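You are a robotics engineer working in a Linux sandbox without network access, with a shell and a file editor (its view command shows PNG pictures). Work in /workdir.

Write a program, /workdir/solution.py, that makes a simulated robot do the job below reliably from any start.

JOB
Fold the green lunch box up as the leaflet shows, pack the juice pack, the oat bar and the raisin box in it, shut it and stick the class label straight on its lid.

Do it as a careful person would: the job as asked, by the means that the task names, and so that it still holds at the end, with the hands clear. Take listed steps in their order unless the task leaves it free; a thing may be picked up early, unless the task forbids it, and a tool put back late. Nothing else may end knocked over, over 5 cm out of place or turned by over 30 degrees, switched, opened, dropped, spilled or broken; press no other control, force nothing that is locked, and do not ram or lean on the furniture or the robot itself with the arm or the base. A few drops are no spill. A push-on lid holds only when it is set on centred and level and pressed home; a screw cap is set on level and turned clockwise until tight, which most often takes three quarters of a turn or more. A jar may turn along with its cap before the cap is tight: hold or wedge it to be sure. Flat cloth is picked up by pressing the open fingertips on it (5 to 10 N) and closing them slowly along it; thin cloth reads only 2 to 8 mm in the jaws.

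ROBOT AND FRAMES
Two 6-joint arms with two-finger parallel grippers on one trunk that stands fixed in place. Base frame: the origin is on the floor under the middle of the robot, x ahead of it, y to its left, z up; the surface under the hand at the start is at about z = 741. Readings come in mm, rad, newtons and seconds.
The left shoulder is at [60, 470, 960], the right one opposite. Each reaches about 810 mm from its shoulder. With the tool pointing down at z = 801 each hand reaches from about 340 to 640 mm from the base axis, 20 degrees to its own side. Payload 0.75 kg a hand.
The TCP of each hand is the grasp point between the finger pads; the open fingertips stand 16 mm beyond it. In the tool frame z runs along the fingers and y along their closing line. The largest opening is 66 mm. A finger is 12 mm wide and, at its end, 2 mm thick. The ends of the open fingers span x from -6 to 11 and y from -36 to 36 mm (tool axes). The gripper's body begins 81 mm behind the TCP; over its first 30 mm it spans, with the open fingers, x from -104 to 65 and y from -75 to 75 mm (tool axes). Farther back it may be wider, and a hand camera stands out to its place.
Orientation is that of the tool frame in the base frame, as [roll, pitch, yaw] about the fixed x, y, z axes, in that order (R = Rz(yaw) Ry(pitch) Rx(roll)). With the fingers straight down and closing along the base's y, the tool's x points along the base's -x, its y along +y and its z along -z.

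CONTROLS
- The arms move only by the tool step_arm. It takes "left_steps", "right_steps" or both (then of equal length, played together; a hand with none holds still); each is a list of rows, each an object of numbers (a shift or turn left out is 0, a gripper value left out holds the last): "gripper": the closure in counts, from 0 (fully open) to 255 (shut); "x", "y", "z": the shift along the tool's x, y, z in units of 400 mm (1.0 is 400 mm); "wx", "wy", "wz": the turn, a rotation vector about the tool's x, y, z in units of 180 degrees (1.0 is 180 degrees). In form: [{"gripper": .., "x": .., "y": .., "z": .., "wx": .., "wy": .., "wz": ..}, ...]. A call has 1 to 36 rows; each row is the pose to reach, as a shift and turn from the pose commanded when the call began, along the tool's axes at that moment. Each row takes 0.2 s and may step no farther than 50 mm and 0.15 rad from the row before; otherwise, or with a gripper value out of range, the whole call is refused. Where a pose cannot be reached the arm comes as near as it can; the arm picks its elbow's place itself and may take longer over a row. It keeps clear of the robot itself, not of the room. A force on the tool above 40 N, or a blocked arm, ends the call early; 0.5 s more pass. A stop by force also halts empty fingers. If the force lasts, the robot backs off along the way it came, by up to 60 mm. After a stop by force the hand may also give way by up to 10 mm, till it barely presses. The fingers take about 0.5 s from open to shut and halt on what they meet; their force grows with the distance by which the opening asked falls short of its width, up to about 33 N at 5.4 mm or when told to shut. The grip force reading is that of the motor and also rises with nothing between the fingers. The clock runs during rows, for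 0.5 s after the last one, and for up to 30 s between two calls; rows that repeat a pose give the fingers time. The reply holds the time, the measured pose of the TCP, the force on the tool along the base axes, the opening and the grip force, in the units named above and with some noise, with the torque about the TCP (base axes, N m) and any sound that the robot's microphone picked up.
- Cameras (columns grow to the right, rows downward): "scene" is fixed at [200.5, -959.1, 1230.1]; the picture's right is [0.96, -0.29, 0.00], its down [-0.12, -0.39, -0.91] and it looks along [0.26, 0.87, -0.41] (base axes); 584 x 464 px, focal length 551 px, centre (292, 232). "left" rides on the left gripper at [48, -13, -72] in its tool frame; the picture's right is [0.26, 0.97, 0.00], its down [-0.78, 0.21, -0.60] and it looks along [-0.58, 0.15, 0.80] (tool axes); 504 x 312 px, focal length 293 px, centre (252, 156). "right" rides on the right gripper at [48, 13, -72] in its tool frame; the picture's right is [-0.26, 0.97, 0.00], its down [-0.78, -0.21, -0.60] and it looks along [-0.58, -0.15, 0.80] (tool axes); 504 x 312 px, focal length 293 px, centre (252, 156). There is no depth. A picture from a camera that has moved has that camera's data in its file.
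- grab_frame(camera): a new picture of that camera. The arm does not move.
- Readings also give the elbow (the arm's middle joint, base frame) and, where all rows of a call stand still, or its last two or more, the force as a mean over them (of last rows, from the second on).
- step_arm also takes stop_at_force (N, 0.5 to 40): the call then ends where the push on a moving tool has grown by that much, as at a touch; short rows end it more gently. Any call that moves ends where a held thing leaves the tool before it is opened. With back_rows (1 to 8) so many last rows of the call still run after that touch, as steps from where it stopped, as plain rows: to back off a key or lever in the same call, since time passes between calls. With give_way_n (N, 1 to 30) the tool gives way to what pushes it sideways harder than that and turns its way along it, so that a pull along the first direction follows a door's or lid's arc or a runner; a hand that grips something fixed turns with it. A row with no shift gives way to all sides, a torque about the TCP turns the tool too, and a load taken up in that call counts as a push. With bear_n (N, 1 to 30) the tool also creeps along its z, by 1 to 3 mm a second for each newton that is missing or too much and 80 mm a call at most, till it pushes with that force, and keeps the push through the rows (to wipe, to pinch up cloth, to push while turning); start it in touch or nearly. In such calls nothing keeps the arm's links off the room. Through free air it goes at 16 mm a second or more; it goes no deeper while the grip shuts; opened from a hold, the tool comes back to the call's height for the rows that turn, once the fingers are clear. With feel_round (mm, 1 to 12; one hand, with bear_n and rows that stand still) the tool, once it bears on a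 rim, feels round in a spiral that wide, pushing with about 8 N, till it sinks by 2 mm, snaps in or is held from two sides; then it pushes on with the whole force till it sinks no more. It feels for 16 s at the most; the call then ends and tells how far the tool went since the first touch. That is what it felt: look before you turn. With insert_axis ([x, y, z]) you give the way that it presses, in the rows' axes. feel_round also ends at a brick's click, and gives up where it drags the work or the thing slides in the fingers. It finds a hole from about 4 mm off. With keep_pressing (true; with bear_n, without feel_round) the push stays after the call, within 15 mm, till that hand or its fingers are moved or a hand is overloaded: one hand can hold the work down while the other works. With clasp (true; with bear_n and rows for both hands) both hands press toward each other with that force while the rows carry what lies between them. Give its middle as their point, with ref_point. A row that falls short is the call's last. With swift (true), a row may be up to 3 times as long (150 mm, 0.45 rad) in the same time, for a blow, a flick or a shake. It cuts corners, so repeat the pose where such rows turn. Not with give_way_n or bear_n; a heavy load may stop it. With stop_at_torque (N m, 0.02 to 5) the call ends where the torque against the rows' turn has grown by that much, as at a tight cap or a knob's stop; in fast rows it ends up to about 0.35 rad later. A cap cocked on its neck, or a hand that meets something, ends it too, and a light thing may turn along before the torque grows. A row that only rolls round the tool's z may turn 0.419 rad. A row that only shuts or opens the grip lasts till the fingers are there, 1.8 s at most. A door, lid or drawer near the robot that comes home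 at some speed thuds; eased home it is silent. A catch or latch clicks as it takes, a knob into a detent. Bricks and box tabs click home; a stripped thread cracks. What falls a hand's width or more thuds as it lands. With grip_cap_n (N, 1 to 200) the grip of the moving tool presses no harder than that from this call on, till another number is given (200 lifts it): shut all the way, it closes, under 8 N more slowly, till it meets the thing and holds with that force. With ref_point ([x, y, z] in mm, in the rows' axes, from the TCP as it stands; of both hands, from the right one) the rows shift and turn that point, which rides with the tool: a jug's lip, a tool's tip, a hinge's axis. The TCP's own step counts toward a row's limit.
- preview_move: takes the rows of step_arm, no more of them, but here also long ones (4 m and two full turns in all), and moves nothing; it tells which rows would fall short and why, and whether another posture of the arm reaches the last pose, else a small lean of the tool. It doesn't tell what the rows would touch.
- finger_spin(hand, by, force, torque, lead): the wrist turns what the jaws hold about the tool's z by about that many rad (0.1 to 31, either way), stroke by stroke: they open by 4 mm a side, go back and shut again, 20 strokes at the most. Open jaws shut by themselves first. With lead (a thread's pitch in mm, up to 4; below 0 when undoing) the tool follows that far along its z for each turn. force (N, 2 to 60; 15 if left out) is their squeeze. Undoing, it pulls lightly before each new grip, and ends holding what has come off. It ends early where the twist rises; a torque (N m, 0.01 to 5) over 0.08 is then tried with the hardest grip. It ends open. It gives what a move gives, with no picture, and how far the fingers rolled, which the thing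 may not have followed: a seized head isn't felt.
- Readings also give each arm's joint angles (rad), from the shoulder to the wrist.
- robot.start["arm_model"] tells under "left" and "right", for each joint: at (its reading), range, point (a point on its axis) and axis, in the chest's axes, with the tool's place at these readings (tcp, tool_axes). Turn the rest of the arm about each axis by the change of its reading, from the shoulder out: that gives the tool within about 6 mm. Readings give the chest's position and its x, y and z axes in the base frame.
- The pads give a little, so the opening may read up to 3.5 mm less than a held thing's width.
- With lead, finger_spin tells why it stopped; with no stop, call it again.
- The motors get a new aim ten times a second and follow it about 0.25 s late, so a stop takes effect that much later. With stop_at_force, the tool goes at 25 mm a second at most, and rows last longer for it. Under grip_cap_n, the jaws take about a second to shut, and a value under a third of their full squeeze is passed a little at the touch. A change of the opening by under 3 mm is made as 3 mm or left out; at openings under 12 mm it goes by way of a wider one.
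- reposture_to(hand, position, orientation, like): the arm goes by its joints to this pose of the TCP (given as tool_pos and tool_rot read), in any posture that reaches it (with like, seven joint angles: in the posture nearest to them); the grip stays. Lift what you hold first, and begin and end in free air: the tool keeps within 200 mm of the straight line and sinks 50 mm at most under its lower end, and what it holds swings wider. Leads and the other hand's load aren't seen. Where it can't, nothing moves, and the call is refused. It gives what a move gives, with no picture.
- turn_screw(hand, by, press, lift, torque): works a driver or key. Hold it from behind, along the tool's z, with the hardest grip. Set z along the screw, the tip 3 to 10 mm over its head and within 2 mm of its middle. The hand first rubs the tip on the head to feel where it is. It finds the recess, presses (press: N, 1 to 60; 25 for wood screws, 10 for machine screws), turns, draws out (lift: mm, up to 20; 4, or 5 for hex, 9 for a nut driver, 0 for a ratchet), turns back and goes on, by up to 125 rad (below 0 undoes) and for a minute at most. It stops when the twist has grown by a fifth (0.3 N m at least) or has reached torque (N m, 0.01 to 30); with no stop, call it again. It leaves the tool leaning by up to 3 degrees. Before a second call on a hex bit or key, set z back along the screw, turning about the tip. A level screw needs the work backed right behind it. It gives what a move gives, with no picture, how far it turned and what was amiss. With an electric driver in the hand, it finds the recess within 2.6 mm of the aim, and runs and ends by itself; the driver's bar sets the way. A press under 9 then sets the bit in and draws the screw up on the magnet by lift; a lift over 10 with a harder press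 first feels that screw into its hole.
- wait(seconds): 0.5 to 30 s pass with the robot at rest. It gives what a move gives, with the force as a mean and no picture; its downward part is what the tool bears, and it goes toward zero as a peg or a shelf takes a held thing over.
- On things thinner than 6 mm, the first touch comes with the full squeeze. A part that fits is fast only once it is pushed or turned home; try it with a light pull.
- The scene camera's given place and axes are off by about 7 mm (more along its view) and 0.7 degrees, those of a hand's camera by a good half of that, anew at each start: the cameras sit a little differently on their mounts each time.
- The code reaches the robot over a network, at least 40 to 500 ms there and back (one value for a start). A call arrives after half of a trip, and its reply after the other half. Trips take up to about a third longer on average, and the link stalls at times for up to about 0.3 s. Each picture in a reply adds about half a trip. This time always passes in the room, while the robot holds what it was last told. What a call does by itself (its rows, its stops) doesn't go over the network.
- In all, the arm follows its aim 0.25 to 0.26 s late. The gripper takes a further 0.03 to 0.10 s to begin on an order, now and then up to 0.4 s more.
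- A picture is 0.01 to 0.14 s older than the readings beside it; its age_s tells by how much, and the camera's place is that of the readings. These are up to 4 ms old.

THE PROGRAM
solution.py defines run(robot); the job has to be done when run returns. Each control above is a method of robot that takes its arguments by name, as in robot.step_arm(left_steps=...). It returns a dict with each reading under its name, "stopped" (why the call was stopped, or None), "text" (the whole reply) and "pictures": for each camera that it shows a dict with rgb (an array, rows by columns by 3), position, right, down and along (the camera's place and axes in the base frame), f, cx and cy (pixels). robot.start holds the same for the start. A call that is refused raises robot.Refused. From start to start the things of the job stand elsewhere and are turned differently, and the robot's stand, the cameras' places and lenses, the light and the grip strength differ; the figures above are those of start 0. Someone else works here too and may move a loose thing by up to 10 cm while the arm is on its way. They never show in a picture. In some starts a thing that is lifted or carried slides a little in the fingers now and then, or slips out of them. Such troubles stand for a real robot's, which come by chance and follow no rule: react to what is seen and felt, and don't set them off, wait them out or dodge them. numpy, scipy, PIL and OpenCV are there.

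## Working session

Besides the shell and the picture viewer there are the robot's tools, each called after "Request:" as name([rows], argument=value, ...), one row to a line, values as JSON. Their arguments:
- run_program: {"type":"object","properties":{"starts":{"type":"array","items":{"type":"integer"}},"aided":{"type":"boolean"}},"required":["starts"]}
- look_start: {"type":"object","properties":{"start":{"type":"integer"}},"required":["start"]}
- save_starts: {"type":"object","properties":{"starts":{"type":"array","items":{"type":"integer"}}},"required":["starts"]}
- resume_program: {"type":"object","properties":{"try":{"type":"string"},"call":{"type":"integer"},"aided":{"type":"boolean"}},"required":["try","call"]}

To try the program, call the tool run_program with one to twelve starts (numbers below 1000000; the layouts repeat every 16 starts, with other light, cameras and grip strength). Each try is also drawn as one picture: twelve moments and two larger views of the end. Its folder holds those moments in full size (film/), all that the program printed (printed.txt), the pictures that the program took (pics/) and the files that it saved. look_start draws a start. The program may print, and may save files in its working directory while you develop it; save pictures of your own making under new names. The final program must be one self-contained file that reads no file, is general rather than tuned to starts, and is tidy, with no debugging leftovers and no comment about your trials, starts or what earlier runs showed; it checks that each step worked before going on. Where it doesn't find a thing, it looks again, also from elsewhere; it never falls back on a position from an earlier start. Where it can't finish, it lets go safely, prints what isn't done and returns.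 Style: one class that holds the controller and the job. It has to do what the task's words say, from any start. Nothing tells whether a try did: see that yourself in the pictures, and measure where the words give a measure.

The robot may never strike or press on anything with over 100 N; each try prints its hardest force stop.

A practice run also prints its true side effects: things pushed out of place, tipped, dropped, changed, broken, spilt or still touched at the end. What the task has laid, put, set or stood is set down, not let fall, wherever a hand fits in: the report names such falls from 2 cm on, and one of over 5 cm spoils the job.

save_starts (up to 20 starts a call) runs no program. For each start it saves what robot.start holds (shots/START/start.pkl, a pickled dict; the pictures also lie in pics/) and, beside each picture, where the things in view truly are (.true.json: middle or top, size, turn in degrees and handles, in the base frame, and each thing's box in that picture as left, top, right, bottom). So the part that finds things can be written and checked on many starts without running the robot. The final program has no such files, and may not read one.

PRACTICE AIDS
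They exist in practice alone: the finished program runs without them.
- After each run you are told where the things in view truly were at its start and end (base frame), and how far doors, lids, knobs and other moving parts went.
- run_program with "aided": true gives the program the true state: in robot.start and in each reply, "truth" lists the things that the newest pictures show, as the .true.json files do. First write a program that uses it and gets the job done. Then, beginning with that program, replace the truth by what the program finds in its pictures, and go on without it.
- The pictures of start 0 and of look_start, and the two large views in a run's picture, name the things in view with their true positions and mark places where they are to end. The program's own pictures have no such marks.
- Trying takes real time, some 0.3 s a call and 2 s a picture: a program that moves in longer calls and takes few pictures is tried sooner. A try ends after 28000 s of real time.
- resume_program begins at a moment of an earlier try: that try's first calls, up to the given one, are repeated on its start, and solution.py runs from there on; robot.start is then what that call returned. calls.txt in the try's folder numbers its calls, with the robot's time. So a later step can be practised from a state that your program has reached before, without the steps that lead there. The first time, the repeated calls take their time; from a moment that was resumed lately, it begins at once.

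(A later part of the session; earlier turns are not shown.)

```bash
cd /workdir/dev; cat src/70_pack*
```

```text
    # ---- Packing ----

    @staticmethod
    def hold_on(name, pitch):
        """Where the fingertips hold a piece of food, in its own frame: across it, with the hand leaning toward its -y end."""
        top = FOOD[name][2] / 2
        return frame(vec(0, 6 * sin(pitch), max(top - 17, 5.5 - top)), vec(0, sin(pitch), -cos(pitch)), X)

    def holds(self, name):
        return np.abs(self.width() - FOOD[name][::2]).min() < 6

    def taking(self, name, hand, pitch, skews=(0, 12, -12)):
        """A piece of food that is taken askew lines up with the jaws."""
        width, hold, taken_from = FOOD[name][0], self.hold_on(name, pitch), self.things[name].pose[:3, 3]

        def plan(skew, end):
            held = self.things[name].pose @ turn(Z, end + skew) @ hold
            return dict(enter=[self.at_tip(held @ shift(way), min(width + 26 + abs(skew), OPEN))
                               for way in ((25, 0, -90), -35 * Z, ORIGIN)],
                        grip=[self.at_tip(held, 0)], leave=[self.at_tip(shift(45 * Z) @ held, 0)])

        def act(legs, **_):
            self.move(legs['enter'], stride=15)
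            self.move(legs['grip'], stride=OPEN, dwell=12, grip_cap_n=JUICE_GRIP if name == 'juice pack' else GENTLE_GRIP)
            if not self.holds(name):
                raise Setback(f'the fingers missed the {name}')
            self.load = Load(name, self.things.pop(name).body, shift(TIP) @ inv(hold),
                             lambda: self.setting_aside(name, hand, pitch, taken_from))
            self.move(legs['leave'], stride=10)

        skews = [skew for skew in skews if width + 12 * abs(sin(skew)) < 60 * cos(skew)]
        return Stroke(f'take the {name}', plan, act, choices(skew=skews, end=(0, 180)), touching=[name],
                      hands=[hand], subject=name)

    def put_down(self, name, legs, pose):
        if not self.holds(name):
            raise Slipped(f'the {name} has left the fingers')
        self.move(legs['enter'], stride=12, dwell=1)
        self.load, self.things[name] = None, SimpleNamespace(body=block(FOOD[name]), pose=pose)
        self.move(legs['leave'][:1], stride=OPEN, dwell=8)
        self.move(legs['leave'], stride=15, grip_cap_n=FULL_GRIP)

    def laying(self, name, hand, pitch):
        """The juice and the raisins go to the ends, with the hand tilted away from the wall, and the bar between them.

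        Each is led up to the back wall, so that the flap finds room in front of it.
        """
        size = FOOD[name]

        def plan(x):
            tilt = 11 * np.sign(x) * (abs(x) > 30)
            place = vec(x, 48 - size[1] / 2, CARD + (size[2] + size[0] * abs(sin(tilt))) / 2)

            def at(way, opening):
                return self.at_tip(self.footing() @ shift(place + way) @ turn(-Y, tilt) @ self.hold_on(name, pitch), opening)

            down = [(-x / 4, -16, 85), (-x / 8, 2, 64), (-x / 10, 2, 45)]
            return dict(enter=[at(way, 0) for way in down + [(0, 9, 6), ORIGIN]],
                        leave=[at(way, size[0] + 8) for way in [ORIGIN] + down[::-1]])

        def act(legs, x):
            self.put_down(name, legs, self.footing() @ shift(vec(x, 46 - size[1] / 2, size[2] / 2)))
            if not self.sees(name):
                self.seek(name)
            self.review()
            self.count_in(name)

        places = [x for x in (51, -51) if all(x * other < 0 for other in self.packed.values())]
        return Stroke(f'pack the {name}', plan, act, choices(x=places or [-self.packed['juice pack'] / 20]),
                      touching=[name], hands=[hand])

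    def count_in(self, name):
        """Counts a piece of food as packed if it was last seen inside the box."""
        x, y, _ = apply(inv(self.footing()), self.things[name].pose[:3, 3])
        if abs(x) < 85 and abs(y) < 45:
            self.packed[name] = x
            del self.things[name]
        return name in self.packed

    def setting_aside(self, name, hand, pitch, origin):
        """Sets a piece of food down within easy reach, as far from the middle of the work as the table allows."""
        size = FOOD[name]
        body = block(size)
        places = np.array([(*(SHOULDER[hand][:2] + polar(r, a)), a + (-45 if pitch > 0 else 135))
                           for r in range(260, 590, 20) for a in range(-90, 91, 3)])
        merit = norm(places[:, :2] - self.middle[:2], axis=1)
        merit -= 0.5 * norm(places[:, :2] - SHOULDER[self.nearest_hand(origin)][:2], axis=1)
        poses = standing(places[np.argsort(-merit)], self.state[TABLE] + size[2] / 2)
        others = self.cloud(self.room_bodies([name]) + self.box_bodies())
        free = (pose for pose in poses[self.overlap(poses, body.corners / 2) > 0] if self.gap([(body, pose)], others, 40) > 36)

        def plan(pose):
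            held = pose @ self.hold_on(name, pitch)
            return dict(enter=[self.at_tip(shift(height * Z) @ held, 0) for height in (45, 0)],
                        leave=[self.at_tip(shift(height * Z) @ held, size[0] + 20) for height in (0, 80)])

        def act(legs, pose):
            self.put_down(name, legs, pose)

        return Stroke(f'set the {name} aside', plan, act, choices(pose=list(itertools.islice(free, 60))),
                      touching=[name], hands=[hand], subject=None)

    def raking(self, name, hand):
        """Draws a piece of food that lies too far off to be gripped nearer, with the fingertips on its near end."""
        half = vec(*FOOD[name]) / 2

        def plan(pitch):
            pose = self.things[name].pose
            spot = apply(pose, np.clip(apply(inv(pose), SHOULDER[hand]) / 18, 10 - half, half - (10, 10, -1)))

            def at(nearer, height):
                lean = pitch - height / 5 - nearer / 10
                tip = frame(vec(-nearer, 0, height), vec(sin(lean), 0, -cos(lean)), Y)
                return self.at_tip(shift(spot) @ turn(Z, bearing(spot - SHOULDER[hand])) @ tip, 14)

            return dict(enter=[at(20, 50), at(0, 8), at(0, 0)], lead=[at(0, 0), at(80, 0)], leave=[at(80, 50)])

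        def act(legs, **_):
            self.move(legs['enter'], stride=12)
            self.insist(legs['lead'], stride=8, push=5)
            self.move(legs['leave'])

        return Stroke(f'draw the {name} nearer', plan, act, choices(pitch=(35, 42, 48)), touching=[name],
                      hands=[hand], subject=name)

    def set_aside(self, name, may_shift=True):
        self.seek(name)
        origin = self.things[name].pose[:3, 3]
        ways = itertools.product(((0, 12, -12), (24, -24, 34, -34, 44, -44)), HANDS, (-19, -5, 19, -32, -45))
        if not self.carry([(self.taking(name, *way, skews), partial(self.setting_aside, name, *way, origin))
                           for skews, *way in ways], may_shift):
            self.perform(*(self.raking(name, hand) for hand in HANDS), may_shift=False)
            raise Setback(f'the {name} lay out of reach')

    def pack(self, name):
        self.seek(name)
        ways = itertools.product(HANDS, (19, 15, 24))
        if not self.count_in(name) and not self.carry([(self.taking(name, *way), partial(self.laying, name, *way))
                                                       for way in ways]):
            self.set_aside(name)
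```

```bash
cd /workdir/dev; ls ../runs/142_start71/pics | grep png | awk -F_ '$1>=475 && $1<=560' | tr '\n' ' '; cat pv.py; cat src/15_move*
```

```text
479_scene.png 480_right.png 484_right.png 485_right.png 486_scene.png 488_right.png 489_scene.png 490_scene.png 492_right.png 494_right.png 499_scene.png 500_right.png 504_right.png 505_right.png 506_scene.png 508_right.png 509_scene.png 510_scene.png 512_right.png 513_scene.png 515_right.png 517_right.png 522_right.png 523_scene.png 526_right.png 527_scene.png 528_scene.png 530_right.png 531_scene.png 533_right.png 536_right.png 542_right.png 543_scene.png 544_scene.png 547_right.png 548_scene.png 550_right.png 552_right.png 558_right.png 559_scene.png 560_scene.png # pv.py run cols scale n... : logged pictures by call number -> /tmp/m.png ; optional crop x0,y0,x1,y1 in CROP
import sys,glob,os,cv2,numpy as np
d=min(glob.glob(f'/workdir/runs/{sys.argv[1]}*'),key=len); cols=int(sys.argv[2]); k=float(sys.argv[3])
F=sorted(glob.glob(d+'/pics/*.png'),key=lambda f:int(f.split('/')[-1].split('_')[0])); K=[int(l.split()[0]) for l in open(d+'/calls.txt') if 'grab_frame' in l]
ims=[]
for n in map(int,sys.argv[4:]):
    n=min(K[-len(F):],key=lambda m:abs(m-n)); im=cv2.imread(F[K.index(n)-len(K)])
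    if os.environ.get('CROP') and im.shape[0]>400: x0,y0,x1,y1=map(int,os.environ['CROP'].split(',')); im=im[y0:y1,x0:x1]
    im=cv2.resize(im,None,fx=k,fy=k,interpolation=cv2.INTER_CUBIC if k>1 else cv2.INTER_AREA); cv2.putText(im,str(n),(2,12),0,.45,(0,255,255),1); ims.append(im)
h=max(i.shape[0] for i in ims);w=max(i.shape[1] for i in ims)
W=np.zeros((h*((len(ims)+cols-1)//cols),w*min(cols,len(ims)),3),np.uint8)
for k,i in enumerate(ims): W[h*(k//cols):][:i.shape[0],w*(k%cols):][:,:i.shape[1]]=i
cv2.imwrite('/tmp/m.png',W)
    # ---- Moving the arms ----

    def call(self, control, **arguments):
        try:
            self.reply = getattr(self.robot, control)(**arguments)
        except self.robot.Refused as refusal:
            raise Setback(str(refusal)) from None
        self.clicks += sum(line.count('click') for line in self.reply['text'].splitlines() if line.startswith('heard'))

    def wait(self, seconds):
        self.call('wait', seconds=seconds)

    def reposture(self, hand, q):
        pose = self.forward(hand, q)
        self.call('reposture_to', hand=hand, position=pose[:3, 3].tolist(), like=np.insert(q * JOINT_SIGN[hand], 2, 0).tolist(),
                  orientation=Rotation.from_matrix(pose[:3, :3]).as_euler('xyz').tolist())
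        self.command[hand], self.aim[hand] = pose, self.read_joints(hand)
        self.adrift.discard(hand)

    @staticmethod
    def rows(waypoints, stride=32.0, swing=6.0):
        """Cuts the way between (pose, opening) waypoints into rows; the first waypoint is left out."""
        poses, openings = [], []
        for (a, wide_a), (b, wide_b) in zip(waypoints, waypoints[1:]):
            n = int(np.ceil(max(norm(b[:3, 3] - a[:3, 3]) / stride, norm(turn_between(a, b)) / swing,
                                abs(wide_b - wide_a) / min(stride, 22), 0.01)))
            for share in np.arange(1, n + 1) / n:
                poses.append(blend(a, b, share))
                openings.append(wide_a + share * (wide_b - wide_a))
        return poses, openings

    @staticmethod
    def in_steps(present, openings):
        """The gripper makes no change under 3 mm, so it is led to its last opening in larger ones."""
        result = [openings[-1]]
        for opening in openings[-2::-1]:
            change = opening - result[0]
            result.insert(0, result[0] if abs(change) < 1.7 else result[0] + np.sign(change) * max(abs(change), 3.3))
        for i, opening in enumerate(result):
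            if abs(opening - present) >= 3 or opening in (0, OPEN):
                break
            result[i] = present
        return result

    def drive(self, hand, qs, openings, **options):
        """Runs a hand through postures (as read), one a row, aiming ahead by the joints' lag."""
        poses = []
        for q in qs:
            self.friction[hand] = np.clip(self.friction[hand] + (q - self.aim[hand]) / 0.001, -1, 1)
            self.aim[hand] = q
            poses.append(self.forward(hand, q + self.lag(q, self.friction[hand])))
        poses, openings = self.rows([(self.command[hand], self.opening[hand])] + list(zip(poses, openings)),
                                    *(1 + 2 * options.get('swift', False)) * vec(49, 8.4))
        openings = self.in_steps(self.opening[hand], openings)
        for first in range(0, len(poses), 36):
            base, rows = self.command[hand], []
            for pose, opening in zip(poses[first:first + 36], openings[first:]):
                values = np.r_[apply(inv(base), pose[:3, 3]) / 400, turn_between(base, pose) / 180,
                               np.clip(255 * (1 - opening / OPEN), 0, 255)]
                rows.append(dict(zip(('x', 'y', 'z', 'wx', 'wy', 'wz', 'gripper'), values.tolist())))
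            self.call('step_arm', **{hand + '_steps': rows}, **options)
            self.command[hand], self.opening[hand] = pose, opening
            if self.reply['stopped']:
                self.command[hand], self.aim[hand] = self.read_pose(hand), self.read_joints(hand)
                self.push = 0.0
                self.adrift.add(hand)
                raise (Slipped if 'left the tool' in self.reply['stopped'] else Setback)(self.reply['stopped'])
            self.mind_shortfall(hand, [base] + poses[first:])

    def mind_shortfall(self, hand, poses):
        """A row that is out of reach ends its call, and the command stays where the arm has got to."""
        short = re.search(r'row (\d+):.*short by ([\d.]+) mm', self.reply['text'])
        if short:
            before, wanted = poses[int(short[1]) - 1:][:2]
            self.command[hand] = blend(wanted, before, min(float(short[2]) / max(norm((wanted - before)[:3, 3]), 0.1), 1))
            self.adrift.add(hand)
            if norm((poses[-1] - self.command[hand])[:3, 3]) > 12:
                self.aim[hand], self.push = self.read_joints(hand), 0.0
                raise Setback('the arm fell short')

    def move(self, waypoints, stride=32.0, swing=6.0, dwell=0, push=0.0, **options):
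        """Moves the working hand through (true pose, opening) waypoints; by the last it presses down with push (N)."""
        hand = self.hand
        q = self.aim[hand] + self.offsets(hand)
        q -= self.push * self.give(q)
        poses, openings = self.rows([(self.forward(hand, q), self.opening[hand])] + list(waypoints), stride, swing)
        qs = self.inverse(hand, poses + poses[-1:] * dwell, np.sign(q[4]))
        if self.joint_room(np.vstack([q, qs])) < -0.1:
            raise Setback('the hand cannot follow the way')
        qs += [force * self.give(q) for q, force in zip(qs, np.linspace(push and self.push, push, len(qs) + 1)[1:])]
        self.push = push
        self.drive(hand, qs - self.offsets(hand), openings + openings[-1:] * dwell, **options)

    def insist(self, waypoints, **how):
        """A move in which card may slide out from between the fingers."""
        for waypoint in waypoints:
            for _ in range(6):
                with contextlib.suppress(Slipped):
                    self.move([waypoint], **how)
                    break

    def settle(self, waypoint, tolerance=1.0):
        """Takes out what is left of the servo error at a waypoint in free air."""
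        for _ in range(4):
            if np.abs(apply(self.tool(), TIP) - apply(waypoint[0], TIP)).max() < tolerance:
                return
            self.aim[self.hand] = self.read_joints(self.hand)
            self.move([waypoint])

    def bear_down(self, waypoints, most, **how):
        """A move against springy card, with as much push (N) as it takes to keep the fingertips at their height."""
        for waypoint in waypoints:
            push = self.push
            self.insist([waypoint], push=push, **how)
            wanted = np.clip(push + self.held_up(waypoint) / self.softness(), 0, most)
            if abs(self.held_up(waypoint)) > 2.5 and wanted != push:
                self.insist([waypoint], push=wanted)

    def press(self, waypoint, push, felt=31):
        """Presses down at a waypoint by degrees, up to a push (N) or till the arm feels so much force."""
        while self.push < push and norm(self.reply[self.hand + '_contact_force']) < felt and self.hand not in self.adrift:
            self.move([waypoint], push=min(self.push + 5, push))

    def let_go(self):
        """Opens the fingers where they are and draws them back."""
        tool, opening = self.tool(), min(self.width() + 20, OPEN)
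        if self.load and self.load.name in FOOD:
            self.things[self.load.name] = SimpleNamespace(body=self.load.body, pose=shift(self.under(tool) + 15 * Z))
        self.load = None
        for up, back, grip in ((0, 0, GENTLE_GRIP), (10, 30, FULL_GRIP), (30, 70, FULL_GRIP)):
            with contextlib.suppress(Setback):
                self.move([(shift(up * Z) @ tool @ shift(-back * Z), opening)], stride=15, dwell=6, grip_cap_n=grip)
```

```bash
cd /workdir/dev; python3 pv.py 142_start71 3 0.85 480 483 485 490 498 501 504 510 520; cat ../runs/142_start71/pics/517_right.json; cat ../runs/142_start71/pics/522_right.json; ls ../shots | tr '\n' ' '
```

```text
{"position": [122.0, -670.3, 934.7], "right": [0.1807, -0.9715, -0.1537], "down": [-0.9441, -0.2151, 0.2495], "along": [-0.2755, 0.1001, -0.9561], "f": 292.6, "cx": 252.0, "cy": 156.0, "age_s": 0.038}{"position": [103.8, -679.0, 952.4], "right": [0.1668, -0.9721, -0.1648], "down": [-0.9456, -0.2051, 0.2526], "along": [-0.2794, 0.1138, -0.9534], "f": 292.6, "cx": 252.0, "cy": 156.0, "age_s": 0.023}0 1 10 11 12 13 14 15 16 17 18 19 2 20 21 22 23 24 25 26 27 28 29 3 30 31 32 33 34 35 36 37 38 39 4 40 41 42 43 44 45 46 47 5 6 7 8 9 
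```

View /tmp/m.png

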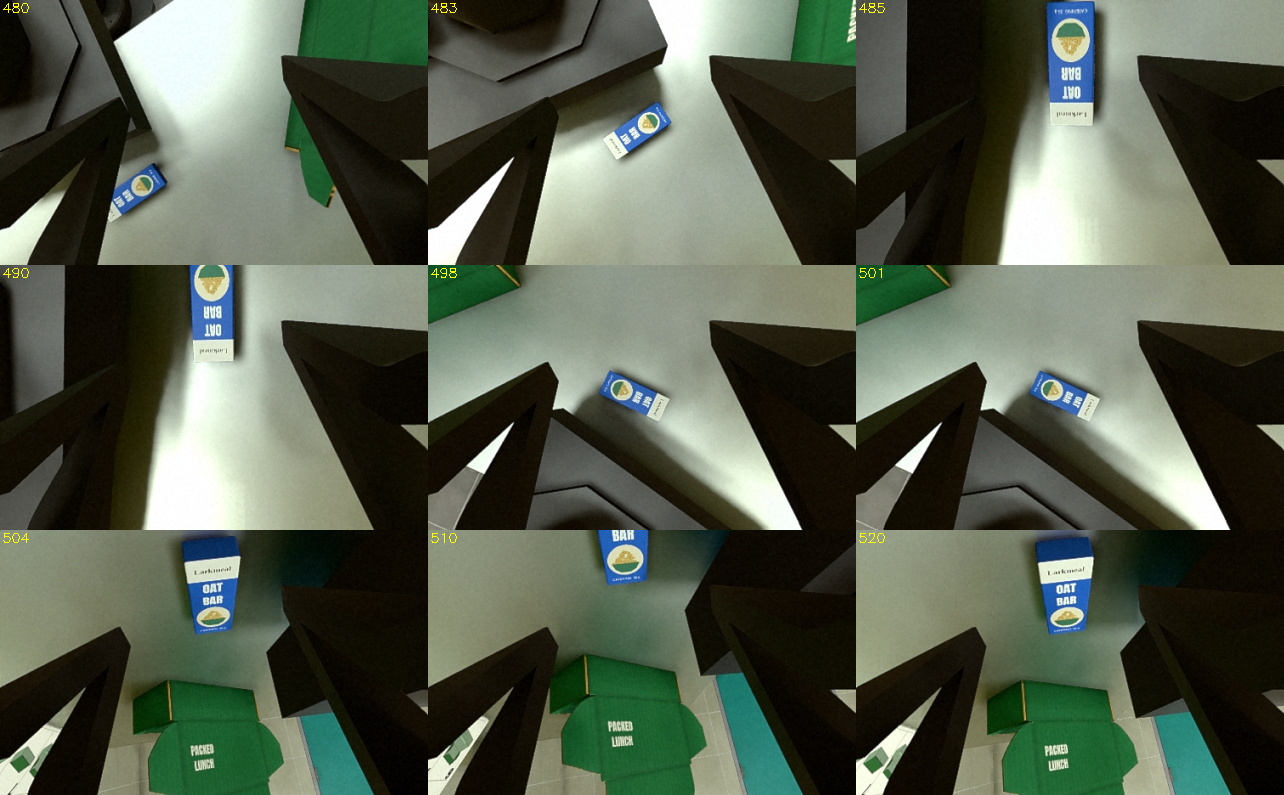

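```bash
cd /workdir; cat > dev/ends.py <<'E'
# ends.py run starts... : the end views of tries -> /tmp/m.png
import sys,cv2,numpy as np,glob
ims=[]
for s in sys.argv[2:]:
    d=f'/workdir/runs/{sys.argv[1]}_start{s}'
    F=sorted(glob.glob(d+'/pics/*.png'),key=lambda f:int(f.split('/')[-1].split('_')[0]))
    a=cv2.imread(sorted(glob.glob(d+'/film/*.png'))[-1]) if 0 else cv2.imread([f for f in F if 'scene' in f][-1])
    b=cv2.imread([f for f in F if 'scene' not in f][-1])
    a=cv2.resize(a[100:,60:520],(316,250),interpolation=cv2.INTER_AREA); b=cv2.resize(b[:,50:454],(324,250),interpolation=cv2.INTER_AREA)
    im=np.hstack([a,b]); cv2.putText(im,s,(2,16),0,.6,(0,255,255),2); ims.append(im)
if len(ims)%2: ims.append(0*ims[0])
cv2.imwrite('/tmp/m.png',np.vstack([np.hstack(ims[i:i+2]) for i in range(0,len(ims),2)]))
E
python3 dev/ends.py 142 67 69 70 72 73 74 75 76 77; ls runs/142_start67/film; grep -o '"name": "oat bar"[^}]*' shots/7/pics/*scene*.true.json | head -2; python3 -c "
import json,glob
for s in (7,23,39):
  for f in glob.glob(f'/workdir/shots/{s}/**/*scene*.true.json',recursive=True):
    j=json.load(open(f)); 
    for t in (j if isinstance(j,list) else j.get('things',j)):
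      if 'oat' in str(t)[:60]: print(s,t)
"
```

```text
00_0s.png
01_546s.png
02_909s.png
03_1219s.png
04_1401s.png
05_1490s.png
06_1621s.png
07_1681s.png
08_1696s.png
09_1743s.png
10_1809s.png
11_1933s.png
"name": "oat bar", "centre": [403.0, -161.0, 747.0], "size": [32.0, 84.0, 17.0], "yaw": -156.0, "tilt": 0, "foot_top_z": [738.0, 755.0], "box": [273, 233, 294, 253]
7 {'name': 'oat bar', 'centre': [403.0, -161.0, 747.0], 'size': [32.0, 84.0, 17.0], 'yaw': -156.0, 'tilt': 0, 'foot_top_z': [738.0, 755.0], 'box': [273, 233, 294, 253]}
23 {'name': 'oat bar', 'centre': [239.0, -631.0, 752.0], 'size': [32.0, 84.0, 17.0], 'yaw': 114.0, 'tilt': 0, 'foot_top_z': [743.0, 760.0], 'box': [264, 250, 282, 267]}
39 {'name': 'oat bar', 'centre': [239.0, -631.0, 749.0], 'size': [32.0, 84.0, 17.0], 'yaw': 114.0, 'tilt': 0, 'foot_top_z': [740.0, 757.0], 'box': [260, 223, 273, 242]}
```

View /tmp/m.png

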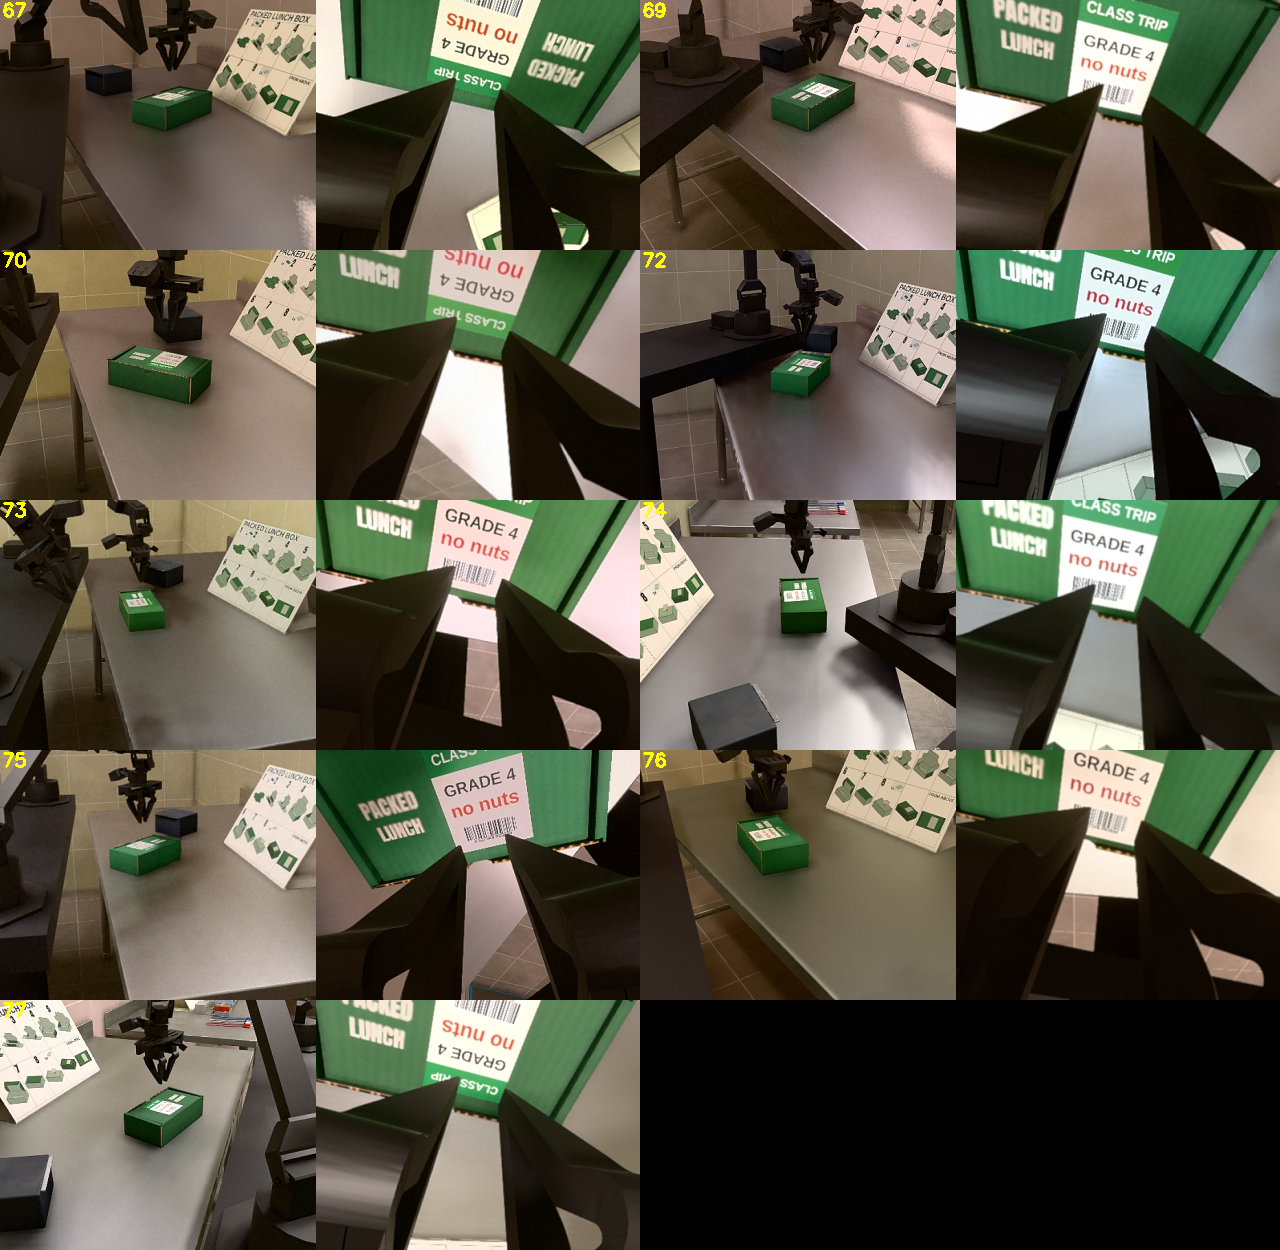

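```bash
cd /workdir/dev; cat src/40_plan* src/42_stroke*
```

```text
    # ---- Ways through free air ----

    def obstacles(self, hand, without=(), parked=False):
        """Points on everything but the box and this arm, with the other arm where it is or parked."""
        other = HANDS[hand == 'left']
        other_arm = self.arm_bodies(other, self.parked[other] if parked else self.posture(other), OPEN)
        return self.cloud(self.room_bodies(without) + other_arm + [(self.pedestal, shift(SHOULDER[hand]))])

    def clearance(self, hand, q, opening, points):
        """How far the arm, with what it carries, keeps from the points, the table and itself."""
        bodies = self.arm_bodies(hand, q, opening)
        lowest = min(apply(pose, body.corners)[:, 2].min() for body, pose in bodies)
        return min(lowest - self.state[TABLE], self.gap(bodies, points), self.gap(bodies[4:6], self.cloud(bodies[3:4])) + 5)

    def joint_rows(self, hand, start, goal):
        """Postures from start to goal, near enough to each other to be rows."""
        poses = [self.forward(hand, q) for q in np.linspace(start, goal, 9)]
        need = max(max(norm(b[:3, 3] - a[:3, 3]) / 34, norm(turn_between(a, b)) / 6.2) for a, b in zip(poses, poses[1:]))
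        return np.linspace(start, goal, int(max(8 * need, np.abs(goal - start).max() / 0.25)) + 2)[1:]

    def route(self, hand, goal, opening):
        """A clear way to a posture, through raised postures if need be."""
        start = self.aim[hand] + self.offsets(hand)
        points = np.vstack([self.obstacles(hand), self.cloud(self.box_bodies())])
        ends = [self.clearance(hand, q, opening, points) - 2 for q in (start, goal)]
        for attempt in range(60):
            vias = [q - min(0.15 * attempt, 0.6) * vec(0, 1, 0, 0, 0, 0) + (attempt > 4) * self.random.normal(0, 0.2, 6)
                    for q in (start, goal)]
            if attempt > 4:
                vias = [q + (via - q) * self.random.uniform(0.3, 1.3) for q, via in zip((start, goal), vias)]
            stops = [start] + [np.clip(via, JOINT_LOW, JOINT_HIGH) for via in vias if attempt] + [goal]
            qs = np.vstack([self.joint_rows(hand, a, b) for a, b in zip(stops, stops[1:])])
            if all(self.clearance(hand, qs[i], opening, points) > min(18, ends[0] + 3 * i, ends[1] + 3 * max(len(qs) - 2 - i, 0))
                   for i in self.random.permutation(len(qs))):
                return qs
        raise Setback('there is no clear way for the arm')

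    def travel(self, hand, goal, opening=OPEN):
        """Takes a hand to a true posture and makes it the working hand."""
        if hand != self.hand:
            self.park(self.hand)
        opening = self.opening[hand] if self.load else opening
        qs = self.route(hand, goal, opening) - self.offsets(hand)
        self.hand = hand
        self.drive(hand, qs, [opening] * len(qs))
        if hand in self.adrift or np.abs(self.read_joints(hand) - qs[-1]).max() > 0.2:
            self.reposture(hand, qs[-1])

    def park(self, hand):
        if np.abs(self.posture(hand) - self.parked[hand]).max() > 0.15:
            self.hand = hand
            self.travel(hand, self.parked[hand], OPEN)

    def venture(self, points):
        """How far the points lie beyond the space between the robot and the things, which is known to have no walls."""
        known = np.vstack([*SHOULDER.values(), self.cloud(self.box_bodies()),
                           *(thing.pose[:3, 3] for thing in self.things.values())])
        bounds = ConvexHull(known[:, :2]).equations
        return (points[:, :2] @ bounds[:, :2].T + bounds[:, 2]).max(1)

    def look(self, target, toward=Z, distance=210.0, insist=4.0, hand=None, roll=None):
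        """A hand camera's picture of the target, from as near to the given side as is handy."""
        hand = hand or self.hand
        sides = [unit(toward)] + [vec(cos(a) * cos(e), sin(a) * cos(e), sin(e)) for e in (78, 60, 42) for a in range(0, 360, 30)]
        cameras = np.array([frame(target + distance * side, -side, vec(1, 0.1, 0.01)) @ turn(Z, spin)
                            for side in sides for spin in range(0, 360, 30)])
        cameras = cameras[self.venture((cameras @ inv(MOUNT[hand]))[:, :3, 3]) < 130]
        qs = self.inverse(hand, cameras @ inv(MOUNT[hand]), 1)
        cost = norm(qs - self.posture(hand), axis=1) + insist * norm(cameras[:, :3, 2] + unit(toward), axis=1)
        if roll is not None:
            cost += 2 * np.abs(qs[:, 5] - roll)
        points = np.vstack([self.obstacles(hand), self.cloud(self.box_bodies())])
        for i in np.argsort(cost):
            if self.joint_room(qs[i:i + 1]) > 0 and qs[i, 2] > 0.65 and self.clearance(hand, qs[i], OPEN, points) > 22:
                self.travel(hand, qs[i], OPEN)
                return self.snap(hand)
        raise Setback('there is no place to look from')

    # ---- Choosing and making strokes ----

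    def course(self, legs):
        """The poses and openings of a whole stroke, in coarse steps."""
        waypoints = sum(legs.values(), [])
        return self.rows(waypoints[:1] + waypoints, swing=12)

    def ways_for(self, stroke):
        """The hands and wrist bends that may make a stroke. The wrist must not flip over with food in the fingers."""
        hands = [hand for hand in stroke.hands if hand in self.workers or len(stroke.hands) == 1]
        return hands, (1,) if set(stroke.touching) & set(FOOD) else (1, -1)

    def stroke_is_clear(self, hand, qs, openings, things, panels):
        """The whole hand keeps off the things; all but the fingers keeps off the table and these panels."""
        return all(self.gap(self.arm_bodies(hand, qs[i], openings[i]),
                            things) > 7 and self.clearance(hand, qs[i], None, panels) > 0.5
                   for i in self.random.permutation(len(qs)))

    def arm_is_free(self, stroke, variant, hand, moves):
        """For each move of the box: whether the arm keeps off it while the stroke tips it over."""
        free = np.ones(len(moves), bool)
        for tilt in stroke.tilts:
            held = inv(self.footing() @ stroke.tilts[-1]) @ stroke.plan(**variant)['lead'][-1][0]
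            boxes = moves @ self.footing() @ tilt
            waist, rise = np.degrees(self.inverse(hand, boxes @ held, 1)[:, :2] + (0, ELBOW_OFFSET)).T
            upper_arm = UPPER_ARM * np.c_[polar(sin(rise), waist).T, cos(rise)]
            shoulder, elbow = (np.einsum('nji,nj->ni', boxes[:, :3, :3], SHOULDER[hand] + way - boxes[:, :3, 3])
                               for way in (0, upper_arm))
            line = np.vstack([np.linspace(elbow, end, 9) for end in (shoulder, apply(held, -HAND * Z))])
            card = cKDTree(apply(inv(self.footing()), self.cloud(self.box_bodies())))
            free &= np.isinf(card.query(line, distance_upper_bound=52)[0]).all(0)
        return free

    def choose(self, stroke, margin=0.0):
        """The stroke with a hand, a first posture and a variant that make it; None if there are none."""
        footing = self.footing()
        if self.overlap(footing[None], stroke.support)[0] < -10 or self.gap(self.room_bodies(), apply(footing, stroke.swept)) < 4:
            return None
        panels = self.cloud(self.box_bodies(without=stroke.moving))
        options = []
        for rank, variant in enumerate(stroke.variants):
            poses, openings = self.course(stroke.plan(**variant))
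            for hand, bend in itertools.product(*self.ways_for(stroke)):
                qs = self.inverse(hand, poses, bend)
                room = self.joint_room(qs)
                if room > margin and self.arm_is_free(stroke, variant, hand, np.eye(4)[None])[0]:
                    cost = 0.2 * rank / len(stroke.variants) - min(room, 0.25) + 0.01 * norm(qs[0] - self.posture(hand))
                    cost += 0.08 * self.ways_tried[stroke.name, hand, str(variant)]
                    options.append((cost, hand, qs, openings, variant))
        for _, hand, qs, openings, variant in sorted(options, key=lambda option: option[0]):
            if self.stroke_is_clear(hand, qs, openings, self.obstacles(hand, stroke.touching, parked=True), panels):
                return (stroke, hand, qs[0], variant) if not stroke.after or self.choose(stroke.after) else None
        return None

    def get_ready(self, strokes, may_shift=True):
        """Chooses the first of the strokes that is within reach, sliding the box till there is one."""
        for _ in range(8):
            choice = next(filter(None, map(self.choose, strokes)), None)
            if choice:
                return choice
            if not may_shift:
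                break
            if not (self.make_way(strokes, 280, 15) or 'room' in self.done and self.make_way(strokes, 480, 10)):
                if 'room' in self.done:
                    raise NoRoom(f'there is no room to {strokes[0].name}')
                self.make_room()
                return self.get_ready(strokes)
        raise Setback(f'the hand cannot get there to {strokes[0].name}')

    def perform(self, *strokes, may_shift=True):
        """Makes one of the strokes, once the hand has seen from close by, or from elsewhere, that its subject is still there."""
        confirmed = False
        for _ in range(5):
            stroke, hand, q, variant = self.get_ready(strokes, may_shift)
            if stroke.after:
                self.perform(stroke.after, may_shift=False)
                return self.perform(stroke._replace(after=None), may_shift=False)
            planned, opening = stroke.plan(**variant)['enter'][0]
            self.travel(hand, q, opening)
            ready = self.sees(stroke.subject) or confirmed
            if not ready:
                self.look_again(stroke.subject)
            legs = stroke.plan(**variant)
            confirmed = norm(legs['enter'][0][0][:3, 3] - planned[:3, 3]) < 15
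            if ready and confirmed:
                self.tries[stroke.name] += 1
                self.ways_tried[stroke.name, hand, str(variant)] += 1
                return stroke.act(legs, **variant)
        raise Setback(f'nothing stays in sight to {strokes[0].name}')

    def carry(self, pairs, may_shift=True):
        """Makes one pair of a stroke that takes a thing and (from its maker) one that puts it down. False if none reaches it."""
        strokes = [putting()._replace(after=take) for take, putting in pairs if self.choose(take._replace(moving=self.panels))]
        if strokes:
            self.perform(*strokes, may_shift=may_shift)
        return bool(strokes)
```

```bash
cd /workdir/dev; cat src/20_world* | head -220; cat src/95_job*
```

```text
    # ---- The shapes of the robot, the box and the other things ----

    def build_robot(self):
        finger = np.vstack([corners((-2.4, 7.4), (0, 2), (16,)), corners((-26, 38), (5, 27), (-42, -70))])
        self.fingers = {side: solid(finger * vec(1, side, 1)) for side in (-1, 1)}
        self.gripper = [solid(corners((-22, 28), (-75, 75), (-100, -68))),
                        solid(corners((-40, 30), (-32, 32), (-200, -95))),
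                        solid(np.array([(x, y, z) for y in (-24, 24) for x, z in
                                        ((-40, -136), (-40, -118), (-63, -96), (-105, -113), (-94, -138))], float))]
        self.lens = {hand: solid(corners((33, 65), (y - 14, y + 14), (-92, -64))) for hand, y in zip(HANDS, (-13, 13))}
        self.upper_arm = solid(corners((-65, 35), (-40, 40), (140, UPPER_ARM + 25)), 25)
        self.forearm = solid(corners((-28, 28), (-36, 36), (-FOREARM, 22)), 25)
        self.plate = solid(corners((-100, 180), (-592, 592), (775, 836)), 18)
        self.pedestal = solid(corners((-75, 75), (-75, 75), (-125, 20)), 25)

    def build_blank(self):
        self.panels = {}
        for name, (parent, out, distance, half) in MIDDLE_PANELS.items():
            self.add_panel(name, parent, out, distance, half + [(-x, y) for x, y in half[::-1] if x])
        for side, sign in SIDES.items():
            for name, (parent, out, distance, outline) in SIDE_PANELS.items():
                parent = parent if parent in MIDDLE_PANELS else f'{side} {parent}'
                self.add_panel(f'{side} {name}', parent, sign * out, distance, [(sign * x, y) for x, y in outline[::sign]])
        for child in list(self.panels.values())[1:]:
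            for panel, other in itertools.permutations((child, self.panels[child.parent])):
                joined = [cv2.pointPolygonTest(other.outline, tuple(point[:2]), False) >= 0
                          for point in panel.rim + 2.5 * panel.outward]
                panel.creases[joined] = child.index

    def add_panel(self, name, parent, out, distance, outline):
        flat = np.c_[outline, np.zeros(len(outline))]
        rim, outward = [], []
        for a, b in zip(flat, np.roll(flat, -1, axis=0)):
            for share in spread(0, 1, 5 / norm(b - a))[1:-1]:
                rim.append(a + share * (b - a))
                outward.append(np.cross(unit(b - a), Z))
        index = CREASES.start + len(self.panels) - 1
        self.panels[name] = SimpleNamespace(
            parent=parent, index=index, chain=self.panels[parent].chain + [index] if parent else [],
            out=out, axis=np.cross(out, Z), pivot=out * distance + CARD / 2 * Z, length=(flat @ out).max() - distance,
            outline=np.float32(outline), rim=np.array(rim), outward=np.array(outward), creases=np.zeros(len(rim), int),
            body=solid(np.vstack([flat, flat + CARD * Z]), 10))

    def carried_by(self, name):
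        return [key for key, panel in self.panels.items() if self.panels[name].index in panel.chain]

    def ears_of(self, wall):
        """The ears of a wall, the more bent one first."""
        return sorted((name for name in self.panels if name.endswith(f'{wall} ear')), key=self.angle, reverse=True)

    def locked_creases(self, sides=None):
        """The creases that the locked side walls, or the given ones, hold fast, with their angles."""
        return {f'{side} {part}' if part in SIDE_PANELS else part: angle
                for side in sides or self.done & set(SIDES) for part, angle in LOCKED.items()}

    def angle(self, name):
        return self.state[self.panels[name].index]

    def bent(self, angles, state=None):
        """The estimate, or a guess, with some creases at other angles."""
        state = (self.state if state is None else state).copy()
        for name, angle in angles.items():
            state[self.panels[name].index] = angle
        return state

    def placed(self, place):
        """The estimate with the box at another place (x, y, yaw)."""
        state = self.state.copy()
        state[PLACE] = place
        return state

    def footing(self, state=None):
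        """The box frame as it is with the floor on the table."""
        state = self.state if state is None else state
        return shift(state[:3]) @ turn(Z, state[YAW])

    def panel_poses(self, state=None):
        """For each panel, the pose that takes it from the flat blank to where it is."""
        state = self.state if state is None else state
        poses = {}
        for name, panel in self.panels.items():
            if panel.parent:
                poses[name] = poses[panel.parent] @ turn(panel.axis, state[panel.index], panel.pivot)
            else:
                poses[name] = self.footing(state) @ turn(-X, state[TIPPED], self.panels['back'].pivot)
        return poses

    def pose_of(self, name, angles, tilt=STILL):
        """A panel's pose with some creases at other angles and the whole box tilted in its own frame."""
        footing = self.footing()
        return footing @ tilt @ inv(footing) @ self.panel_poses(self.bent(angles))[name]

    def under(self, pose):
        """The place on the table under a pose."""
        return np.r_[pose[:2, 3], self.state[TABLE]]

    def box_bodies(self, state=None, without=()):
        return [(self.panels[name].body, pose) for name, pose in self.panel_poses(state).items() if name not in without]

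    def hand_bodies(self, hand, tool):
        return [(body, tool) for body in [self.lens[hand]] + self.gripper]

    def finger_bodies(self, tool, opening):
        return [(body, tool @ shift(side * opening / 2 * Y)) for side, body in self.fingers.items()]

    def arm_bodies(self, hand, q, opening=None):
        """The lens, the gripper and the arm, and with an opening the fingers and their load too."""
        _, upper, _, rolled, _, tool = self.links(hand, q)
        bodies = self.hand_bodies(hand, tool) + [(self.forearm, rolled), (self.upper_arm, upper)]
        if opening is not None:
            bodies += self.finger_bodies(tool, opening)
            if self.load and hand == self.hand:
                bodies.append((self.load.body, tool @ self.load.pose))
        return bodies

    def room_bodies(self, without=()):
        """The robot's stand and all things but the box."""
        return [(self.plate, np.eye(4))] + [(thing.body, thing.pose) for name, thing in self.things.items()
                                            if name not in without]

    @staticmethod
    def cloud(bodies):
        return np.vstack([np.zeros((0, 3))] + [apply(pose, body.cloud) for body, pose in bodies])

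    def sweep(self, names, angles, poses=(STILL,)):
        """Points (in the box frame) that these panels pass, with the creases at these angles and the box at these poses."""
        others = set(self.panels) - set(names)
        points = apply(inv(self.footing()), np.vstack([self.cloud(self.box_bodies(self.bent(some), others)) for some in angles]))
        return thinned(np.vstack([apply(pose, points) for pose in poses]), 16)

    @staticmethod
    def gap(bodies, points, enough=30.0):
        """The least distance, up to enough, from the points to the bodies; below zero inside them."""
        for body, pose in bodies:
            local = (points - pose[:3, 3]) @ pose[:3, :3]
            near = local[((local > body.corners.min(0) - abs(enough)) & (local < body.corners.max(0) + abs(enough))).all(1)]
            if len(near):
                enough = min(enough, (near @ body.planes[:, :3].T + body.planes[:, 3]).max(1).min())
        return enough

    @staticmethod
    def hidden(eye, points, bodies, margin=0.0):
        """Which of the points lie behind one of the bodies, grown by a margin."""
        result = np.zeros(len(points), bool)
        for body, pose in bodies:
            normals = body.planes[:, :3] @ pose[:3, :3].T
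            height = (normals @ (eye - pose[:3, 3]) + body.planes[:, 3] - margin)[:, None]
            rate = normals @ (points - eye).T
            crossing = -height / np.where(rate == 0, 1e-9, rate)
            enter = np.where(rate < 0, crossing, 0).max(0, initial=0)
            result |= enter < np.where(rate >= 0, crossing, 1).min(0, initial=1)
        return result

    def widen_table(self, points):
        self.on_table += list(points)
        self.table = ConvexHull(np.array(self.on_table)[:, :2]).equations - (0, 0, 25)

    def overlap(self, poses, points):
        """For each pose of the points, how far they lie within the part of the table that is known."""
        moved = poses[:, :2] @ np.insert(points, 3, 1, axis=1).T
        return -(self.table[:, :2] @ moved + self.table[:, 2:]).max((1, 2))

    # ---- The job ----

    def steps(self):
        """The parts of the job: what each is, a test whether it is done, and what takes it further."""
        yield 'finding the things', lambda: self.table is not None, self.survey
        yield 'folding the box', lambda: self.done >= set(SIDES), self.fold
        for name in FOOD:
            yield f'packing the {name}', partial(self.packed.__contains__, name), partial(self.pack, name)
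        yield 'shutting the lid', lambda: 'lid' in self.done, lambda: self.perform(*self.lid_strokes())
        yield 'sticking the label on', lambda: 'label' in self.done, self.label
        yield 'pressing the label down', lambda: 'pressing' in self.done, lambda: self.perform(self.smoothing())

    def open_steps(self):
        return [(what, advance) for what, is_done, advance in self.steps() if not is_done()]

    def is_stuck(self):
        return self.setbacks > 15 or any(count > 8 for name, count in self.tries.items() if not name.endswith(('box', 'table')))

    def recover(self, setback):
        """Sets down what the hand still holds, frees the fingers, and looks at the box anew."""
        if self.load and not isinstance(setback, Slipped):
            with contextlib.suppress(Setback):
                self.perform(self.load.put_back(), may_shift=False)
        self.let_go()
        self.review(slide=20)

    def run(self):
        while self.open_steps() and not self.is_stuck():
            what, advance = self.open_steps()[0]
            try:
                advance()
            except Setback as setback:
                print(f'Setback in {what}: {setback}')
                self.setbacks += 1
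                with contextlib.suppress(Setback):
                    self.recover(setback)
        with contextlib.suppress(Setback):
            self.park(self.hand)
        for what, _ in self.open_steps():
            print('Not done:', what)
```

```bash
cd /workdir/dev; cat build.py std.py; cat final.py; cat ../runs/142_start73/printed.txt ../runs/142_start74/printed.txt; grep -h -o "row [0-9]*:.*short by.*" ../runs/1[234]*/out.txt | cut -c1-220 | sort | uniq -c | sort -rn | head -20; cat src/10_arm*
```

```text
# usage: build.py [try mark] < test.py
import sys,glob,pickle,base64,zlib
src=''.join(open(f).read() for f in sorted(glob.glob('/workdir/dev/src/*.py')))
ck=''
if len(sys.argv)>2:
    d=min(glob.glob(f'/workdir/runs/{sys.argv[1]}*'),key=len); b=pickle.load(open(d+'/log.pkl','rb'))['ck'][sys.argv[2]]
    ck=base64.b85encode(zlib.compress(b)).decode(); print('resume',d.split('/')[-1],pickle.loads(b)['n'])
t=sys.stdin.read(); open('/workdir/dev/last_test.py','w').write(t)
s=src+'\nCKPT=%r\n'%ck+open('/workdir/dev/harness.py').read()+t
compile(s,'s','exec'); open('/workdir/solution.py','w').write(s)
def test(j): j.watch=('lock','shut'); j.run()
import glob
s=''.join(open(f).read() for f in sorted(glob.glob('/workdir/dev/src/*.py'))).rstrip('\n')+'\n\n\ndef run(robot):\n    LunchBoxJob(robot).run()\n'
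compile(s,'s','exec'); open('/workdir/solution.py','w').write(s)
Setback in shutting the lid: the arm fell short
The label lies on the lid, 0 degrees from straight.
Setback in folding the box: the arm fell short
Setback in folding the box: the fingers missed the oat bar
The label lies on the lid, 3 degrees from straight.
      1 row 3: the arm would meet the robot's body; short by 20.0 mm and 0.0 rad)", "right joints allow a turn about the tool's z of: [2.793, -2.269]", 'stops so far: 1, the hardest at 59 N'] None [196.1, -472.2, 976.2]
      1 row 1: the arm would meet the robot's body; short by 42.0 mm and 0.0 rad)", "right joints allow a turn about the tool's z of: [0.349, -2.094]", 'stops so far: 1, the hardest at 59 N'] None [195.2, -471.7, 975.3]
      1 row 1: the arm would meet the robot's body; short by 4.0 mm and 0.017 rad)", "left joints allow a turn about the tool's z of: [0.0, -4.189]", 'stops so far: 1, the hardest at 59 N'] None ['stopped', 'text', 't', 'left_to
      1 row 1: the arm can't take that pose from this posture; short by 44.0 mm and 0.0 rad)", "right joints allow a turn about the tool's z of: [0.349, -2.094]", 'stops so far: 1, the hardest at 59 N'] None [195.2, -471.7, 975.
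    # ---- The arms: kinematics and readings ----

    @staticmethod
    def links(hand, q):
        """Poses of the waist, upper arm, forearm, rolled forearm, wrist and tool."""
        q = np.degrees(q)
        offset = np.degrees(ELBOW_OFFSET)
        waist = shift(SHOULDER[hand]) @ turn(Z, q[0])
        upper = waist @ turn(Y, q[1] + offset)
        fore = upper @ shift(UPPER_ARM * Z) @ turn(Y, q[2] - offset)
        rolled = fore @ shift(FOREARM * Z) @ turn(Z, q[3])
        wrist = rolled @ turn(Y, q[4])
        return waist, upper, fore, rolled, wrist, wrist @ shift(HAND * Z) @ turn(Z, q[5])

    def forward(self, hand, q):
        return self.links(hand, q)[-1]

    @staticmethod
    def inverse(hand, poses, bend):
        """Joint angles for each pose, with the wrist bent down (bend = 1) or up (-1)."""
        poses = np.asarray(poses)
        x, y, z = np.moveaxis(poses[..., :3, 3] - HAND * poses[..., :3, 2] - SHOULDER[hand], -1, 0)
        waist = np.arctan2(y, x)
        elbow = np.arccos(np.clip((x * x + y * y + z * z - UPPER_ARM ** 2 - FOREARM ** 2) / (2 * UPPER_ARM * FOREARM), -1, 1))
        shoulder = np.arctan2(np.hypot(x, y), z) - np.arctan2(FOREARM * np.sin(elbow), UPPER_ARM + FOREARM * np.cos(elbow))
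        x, y, z = np.moveaxis(poses[..., :3, :3], (-2, -1), (0, 1))
        x, y = x * np.cos(waist) + y * np.sin(waist), y * np.cos(waist) - x * np.sin(waist)
        pitch = shoulder + elbow
        x, z = x * np.cos(pitch) - z * np.sin(pitch), z * np.cos(pitch) + x * np.sin(pitch)
        return np.stack([waist, shoulder - ELBOW_OFFSET, elbow + ELBOW_OFFSET, np.arctan2(bend * y[2], bend * x[2]),
                         bend * np.arccos(np.clip(z[2], -1, 1)), np.arctan2(bend * z[1], -bend * z[0])], -1)

    @staticmethod
    def joint_room(qs):
        """How far (rad) a run of postures keeps from the joints' ends, from a straight wrist and from a jump."""
        room = np.minimum(np.minimum(qs - JOINT_LOW, JOINT_HIGH - qs), np.abs(qs[..., 4:5]) - 0.2).min((-2, -1))
        return np.minimum(room, 0.8 - np.abs(np.diff(qs, axis=-2)).max((-2, -1), initial=0))

    @staticmethod
    def lag(q, direction):
        """How far the soft joints stay behind their aim, by friction and by the arm's weight."""
        _, upper, fore, rolled, _, tool = LunchBoxJob.links('left', np.r_[0, q[1:]])
        hand = np.cross(tool[:3, :3] @ vec(-10, 0, 85), -0.00736 * Z)
        elbow = hand[1] + 0.01128 * (rolled[0, 3] - fore[0, 3])
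        shoulder = elbow + 0.0207 * (fore[0, 3] - upper[0, 3])
        sag = vec(0, 2.89 * shoulder, 2.03 * elbow, 15 * hand @ fore[:3, 2], 10 * hand @ rolled[:3, 1], 40 * hand @ tool[:3, 2])
        return (direction * vec(2.5, 3.6 + 1.5 * abs(shoulder), 5.5, 2.5, 4, 2.5) - sag) / 1000

    def give(self, q):
        """How far the joints yield to one newton on the fingertips from below."""
        links = self.links(self.hand, q)
        tip = apply(links[-1], TIP)
        return SOFTNESS * [np.cross(tip - link[:3, 3], -Z) @ link[:3, axis] for link, axis in zip(links, JOINT_AXES)]

    def offsets(self, hand):
        """The true joint angles less their readings."""
        return np.radians(self.state[BLOCK[hand]:BLOCK[hand] + 6])

    def read_pose(self, hand):
        pose = shift(self.reply[hand + '_tool_pos'])
        pose[:3, :3] = Rotation.from_euler('xyz', self.reply[hand + '_tool_rot']).as_matrix()
        return pose

    def read_joints(self, hand):
        return np.delete(np.array(self.reply[hand + '_joint angles'], float), 2) * JOINT_SIGN[hand]

    def posture(self, hand):
        return self.read_joints(hand) + self.offsets(hand)

    def tool(self):
        """Where the working hand truly is."""
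        return self.forward(self.hand, self.posture(self.hand))

    def width(self):
        return self.reply[self.hand + '_gripper_width']

    def softness(self):
        """How far (mm) the fingertips yield to one newton from below."""
        q = self.posture(self.hand)
        return apply(self.tool() - self.forward(self.hand, q + self.give(q)), TIP)[2]

    def held_up(self, waypoint):
        """How far the fingertips stand above a waypoint."""
        return apply(self.tool() - waypoint[0], TIP)[2]

    @staticmethod
    def at_tip(pose, opening, finger=0):
        """The waypoint that puts the tip of a finger (-1 or 1), or the point between the tips, at a pose."""
        return pose @ shift(-TIP - finger * opening / 2 * Y), opening

    @staticmethod
    def nearest_hand(place):
        return min(HANDS, key=lambda hand: norm(place - SHOULDER[hand]))
```

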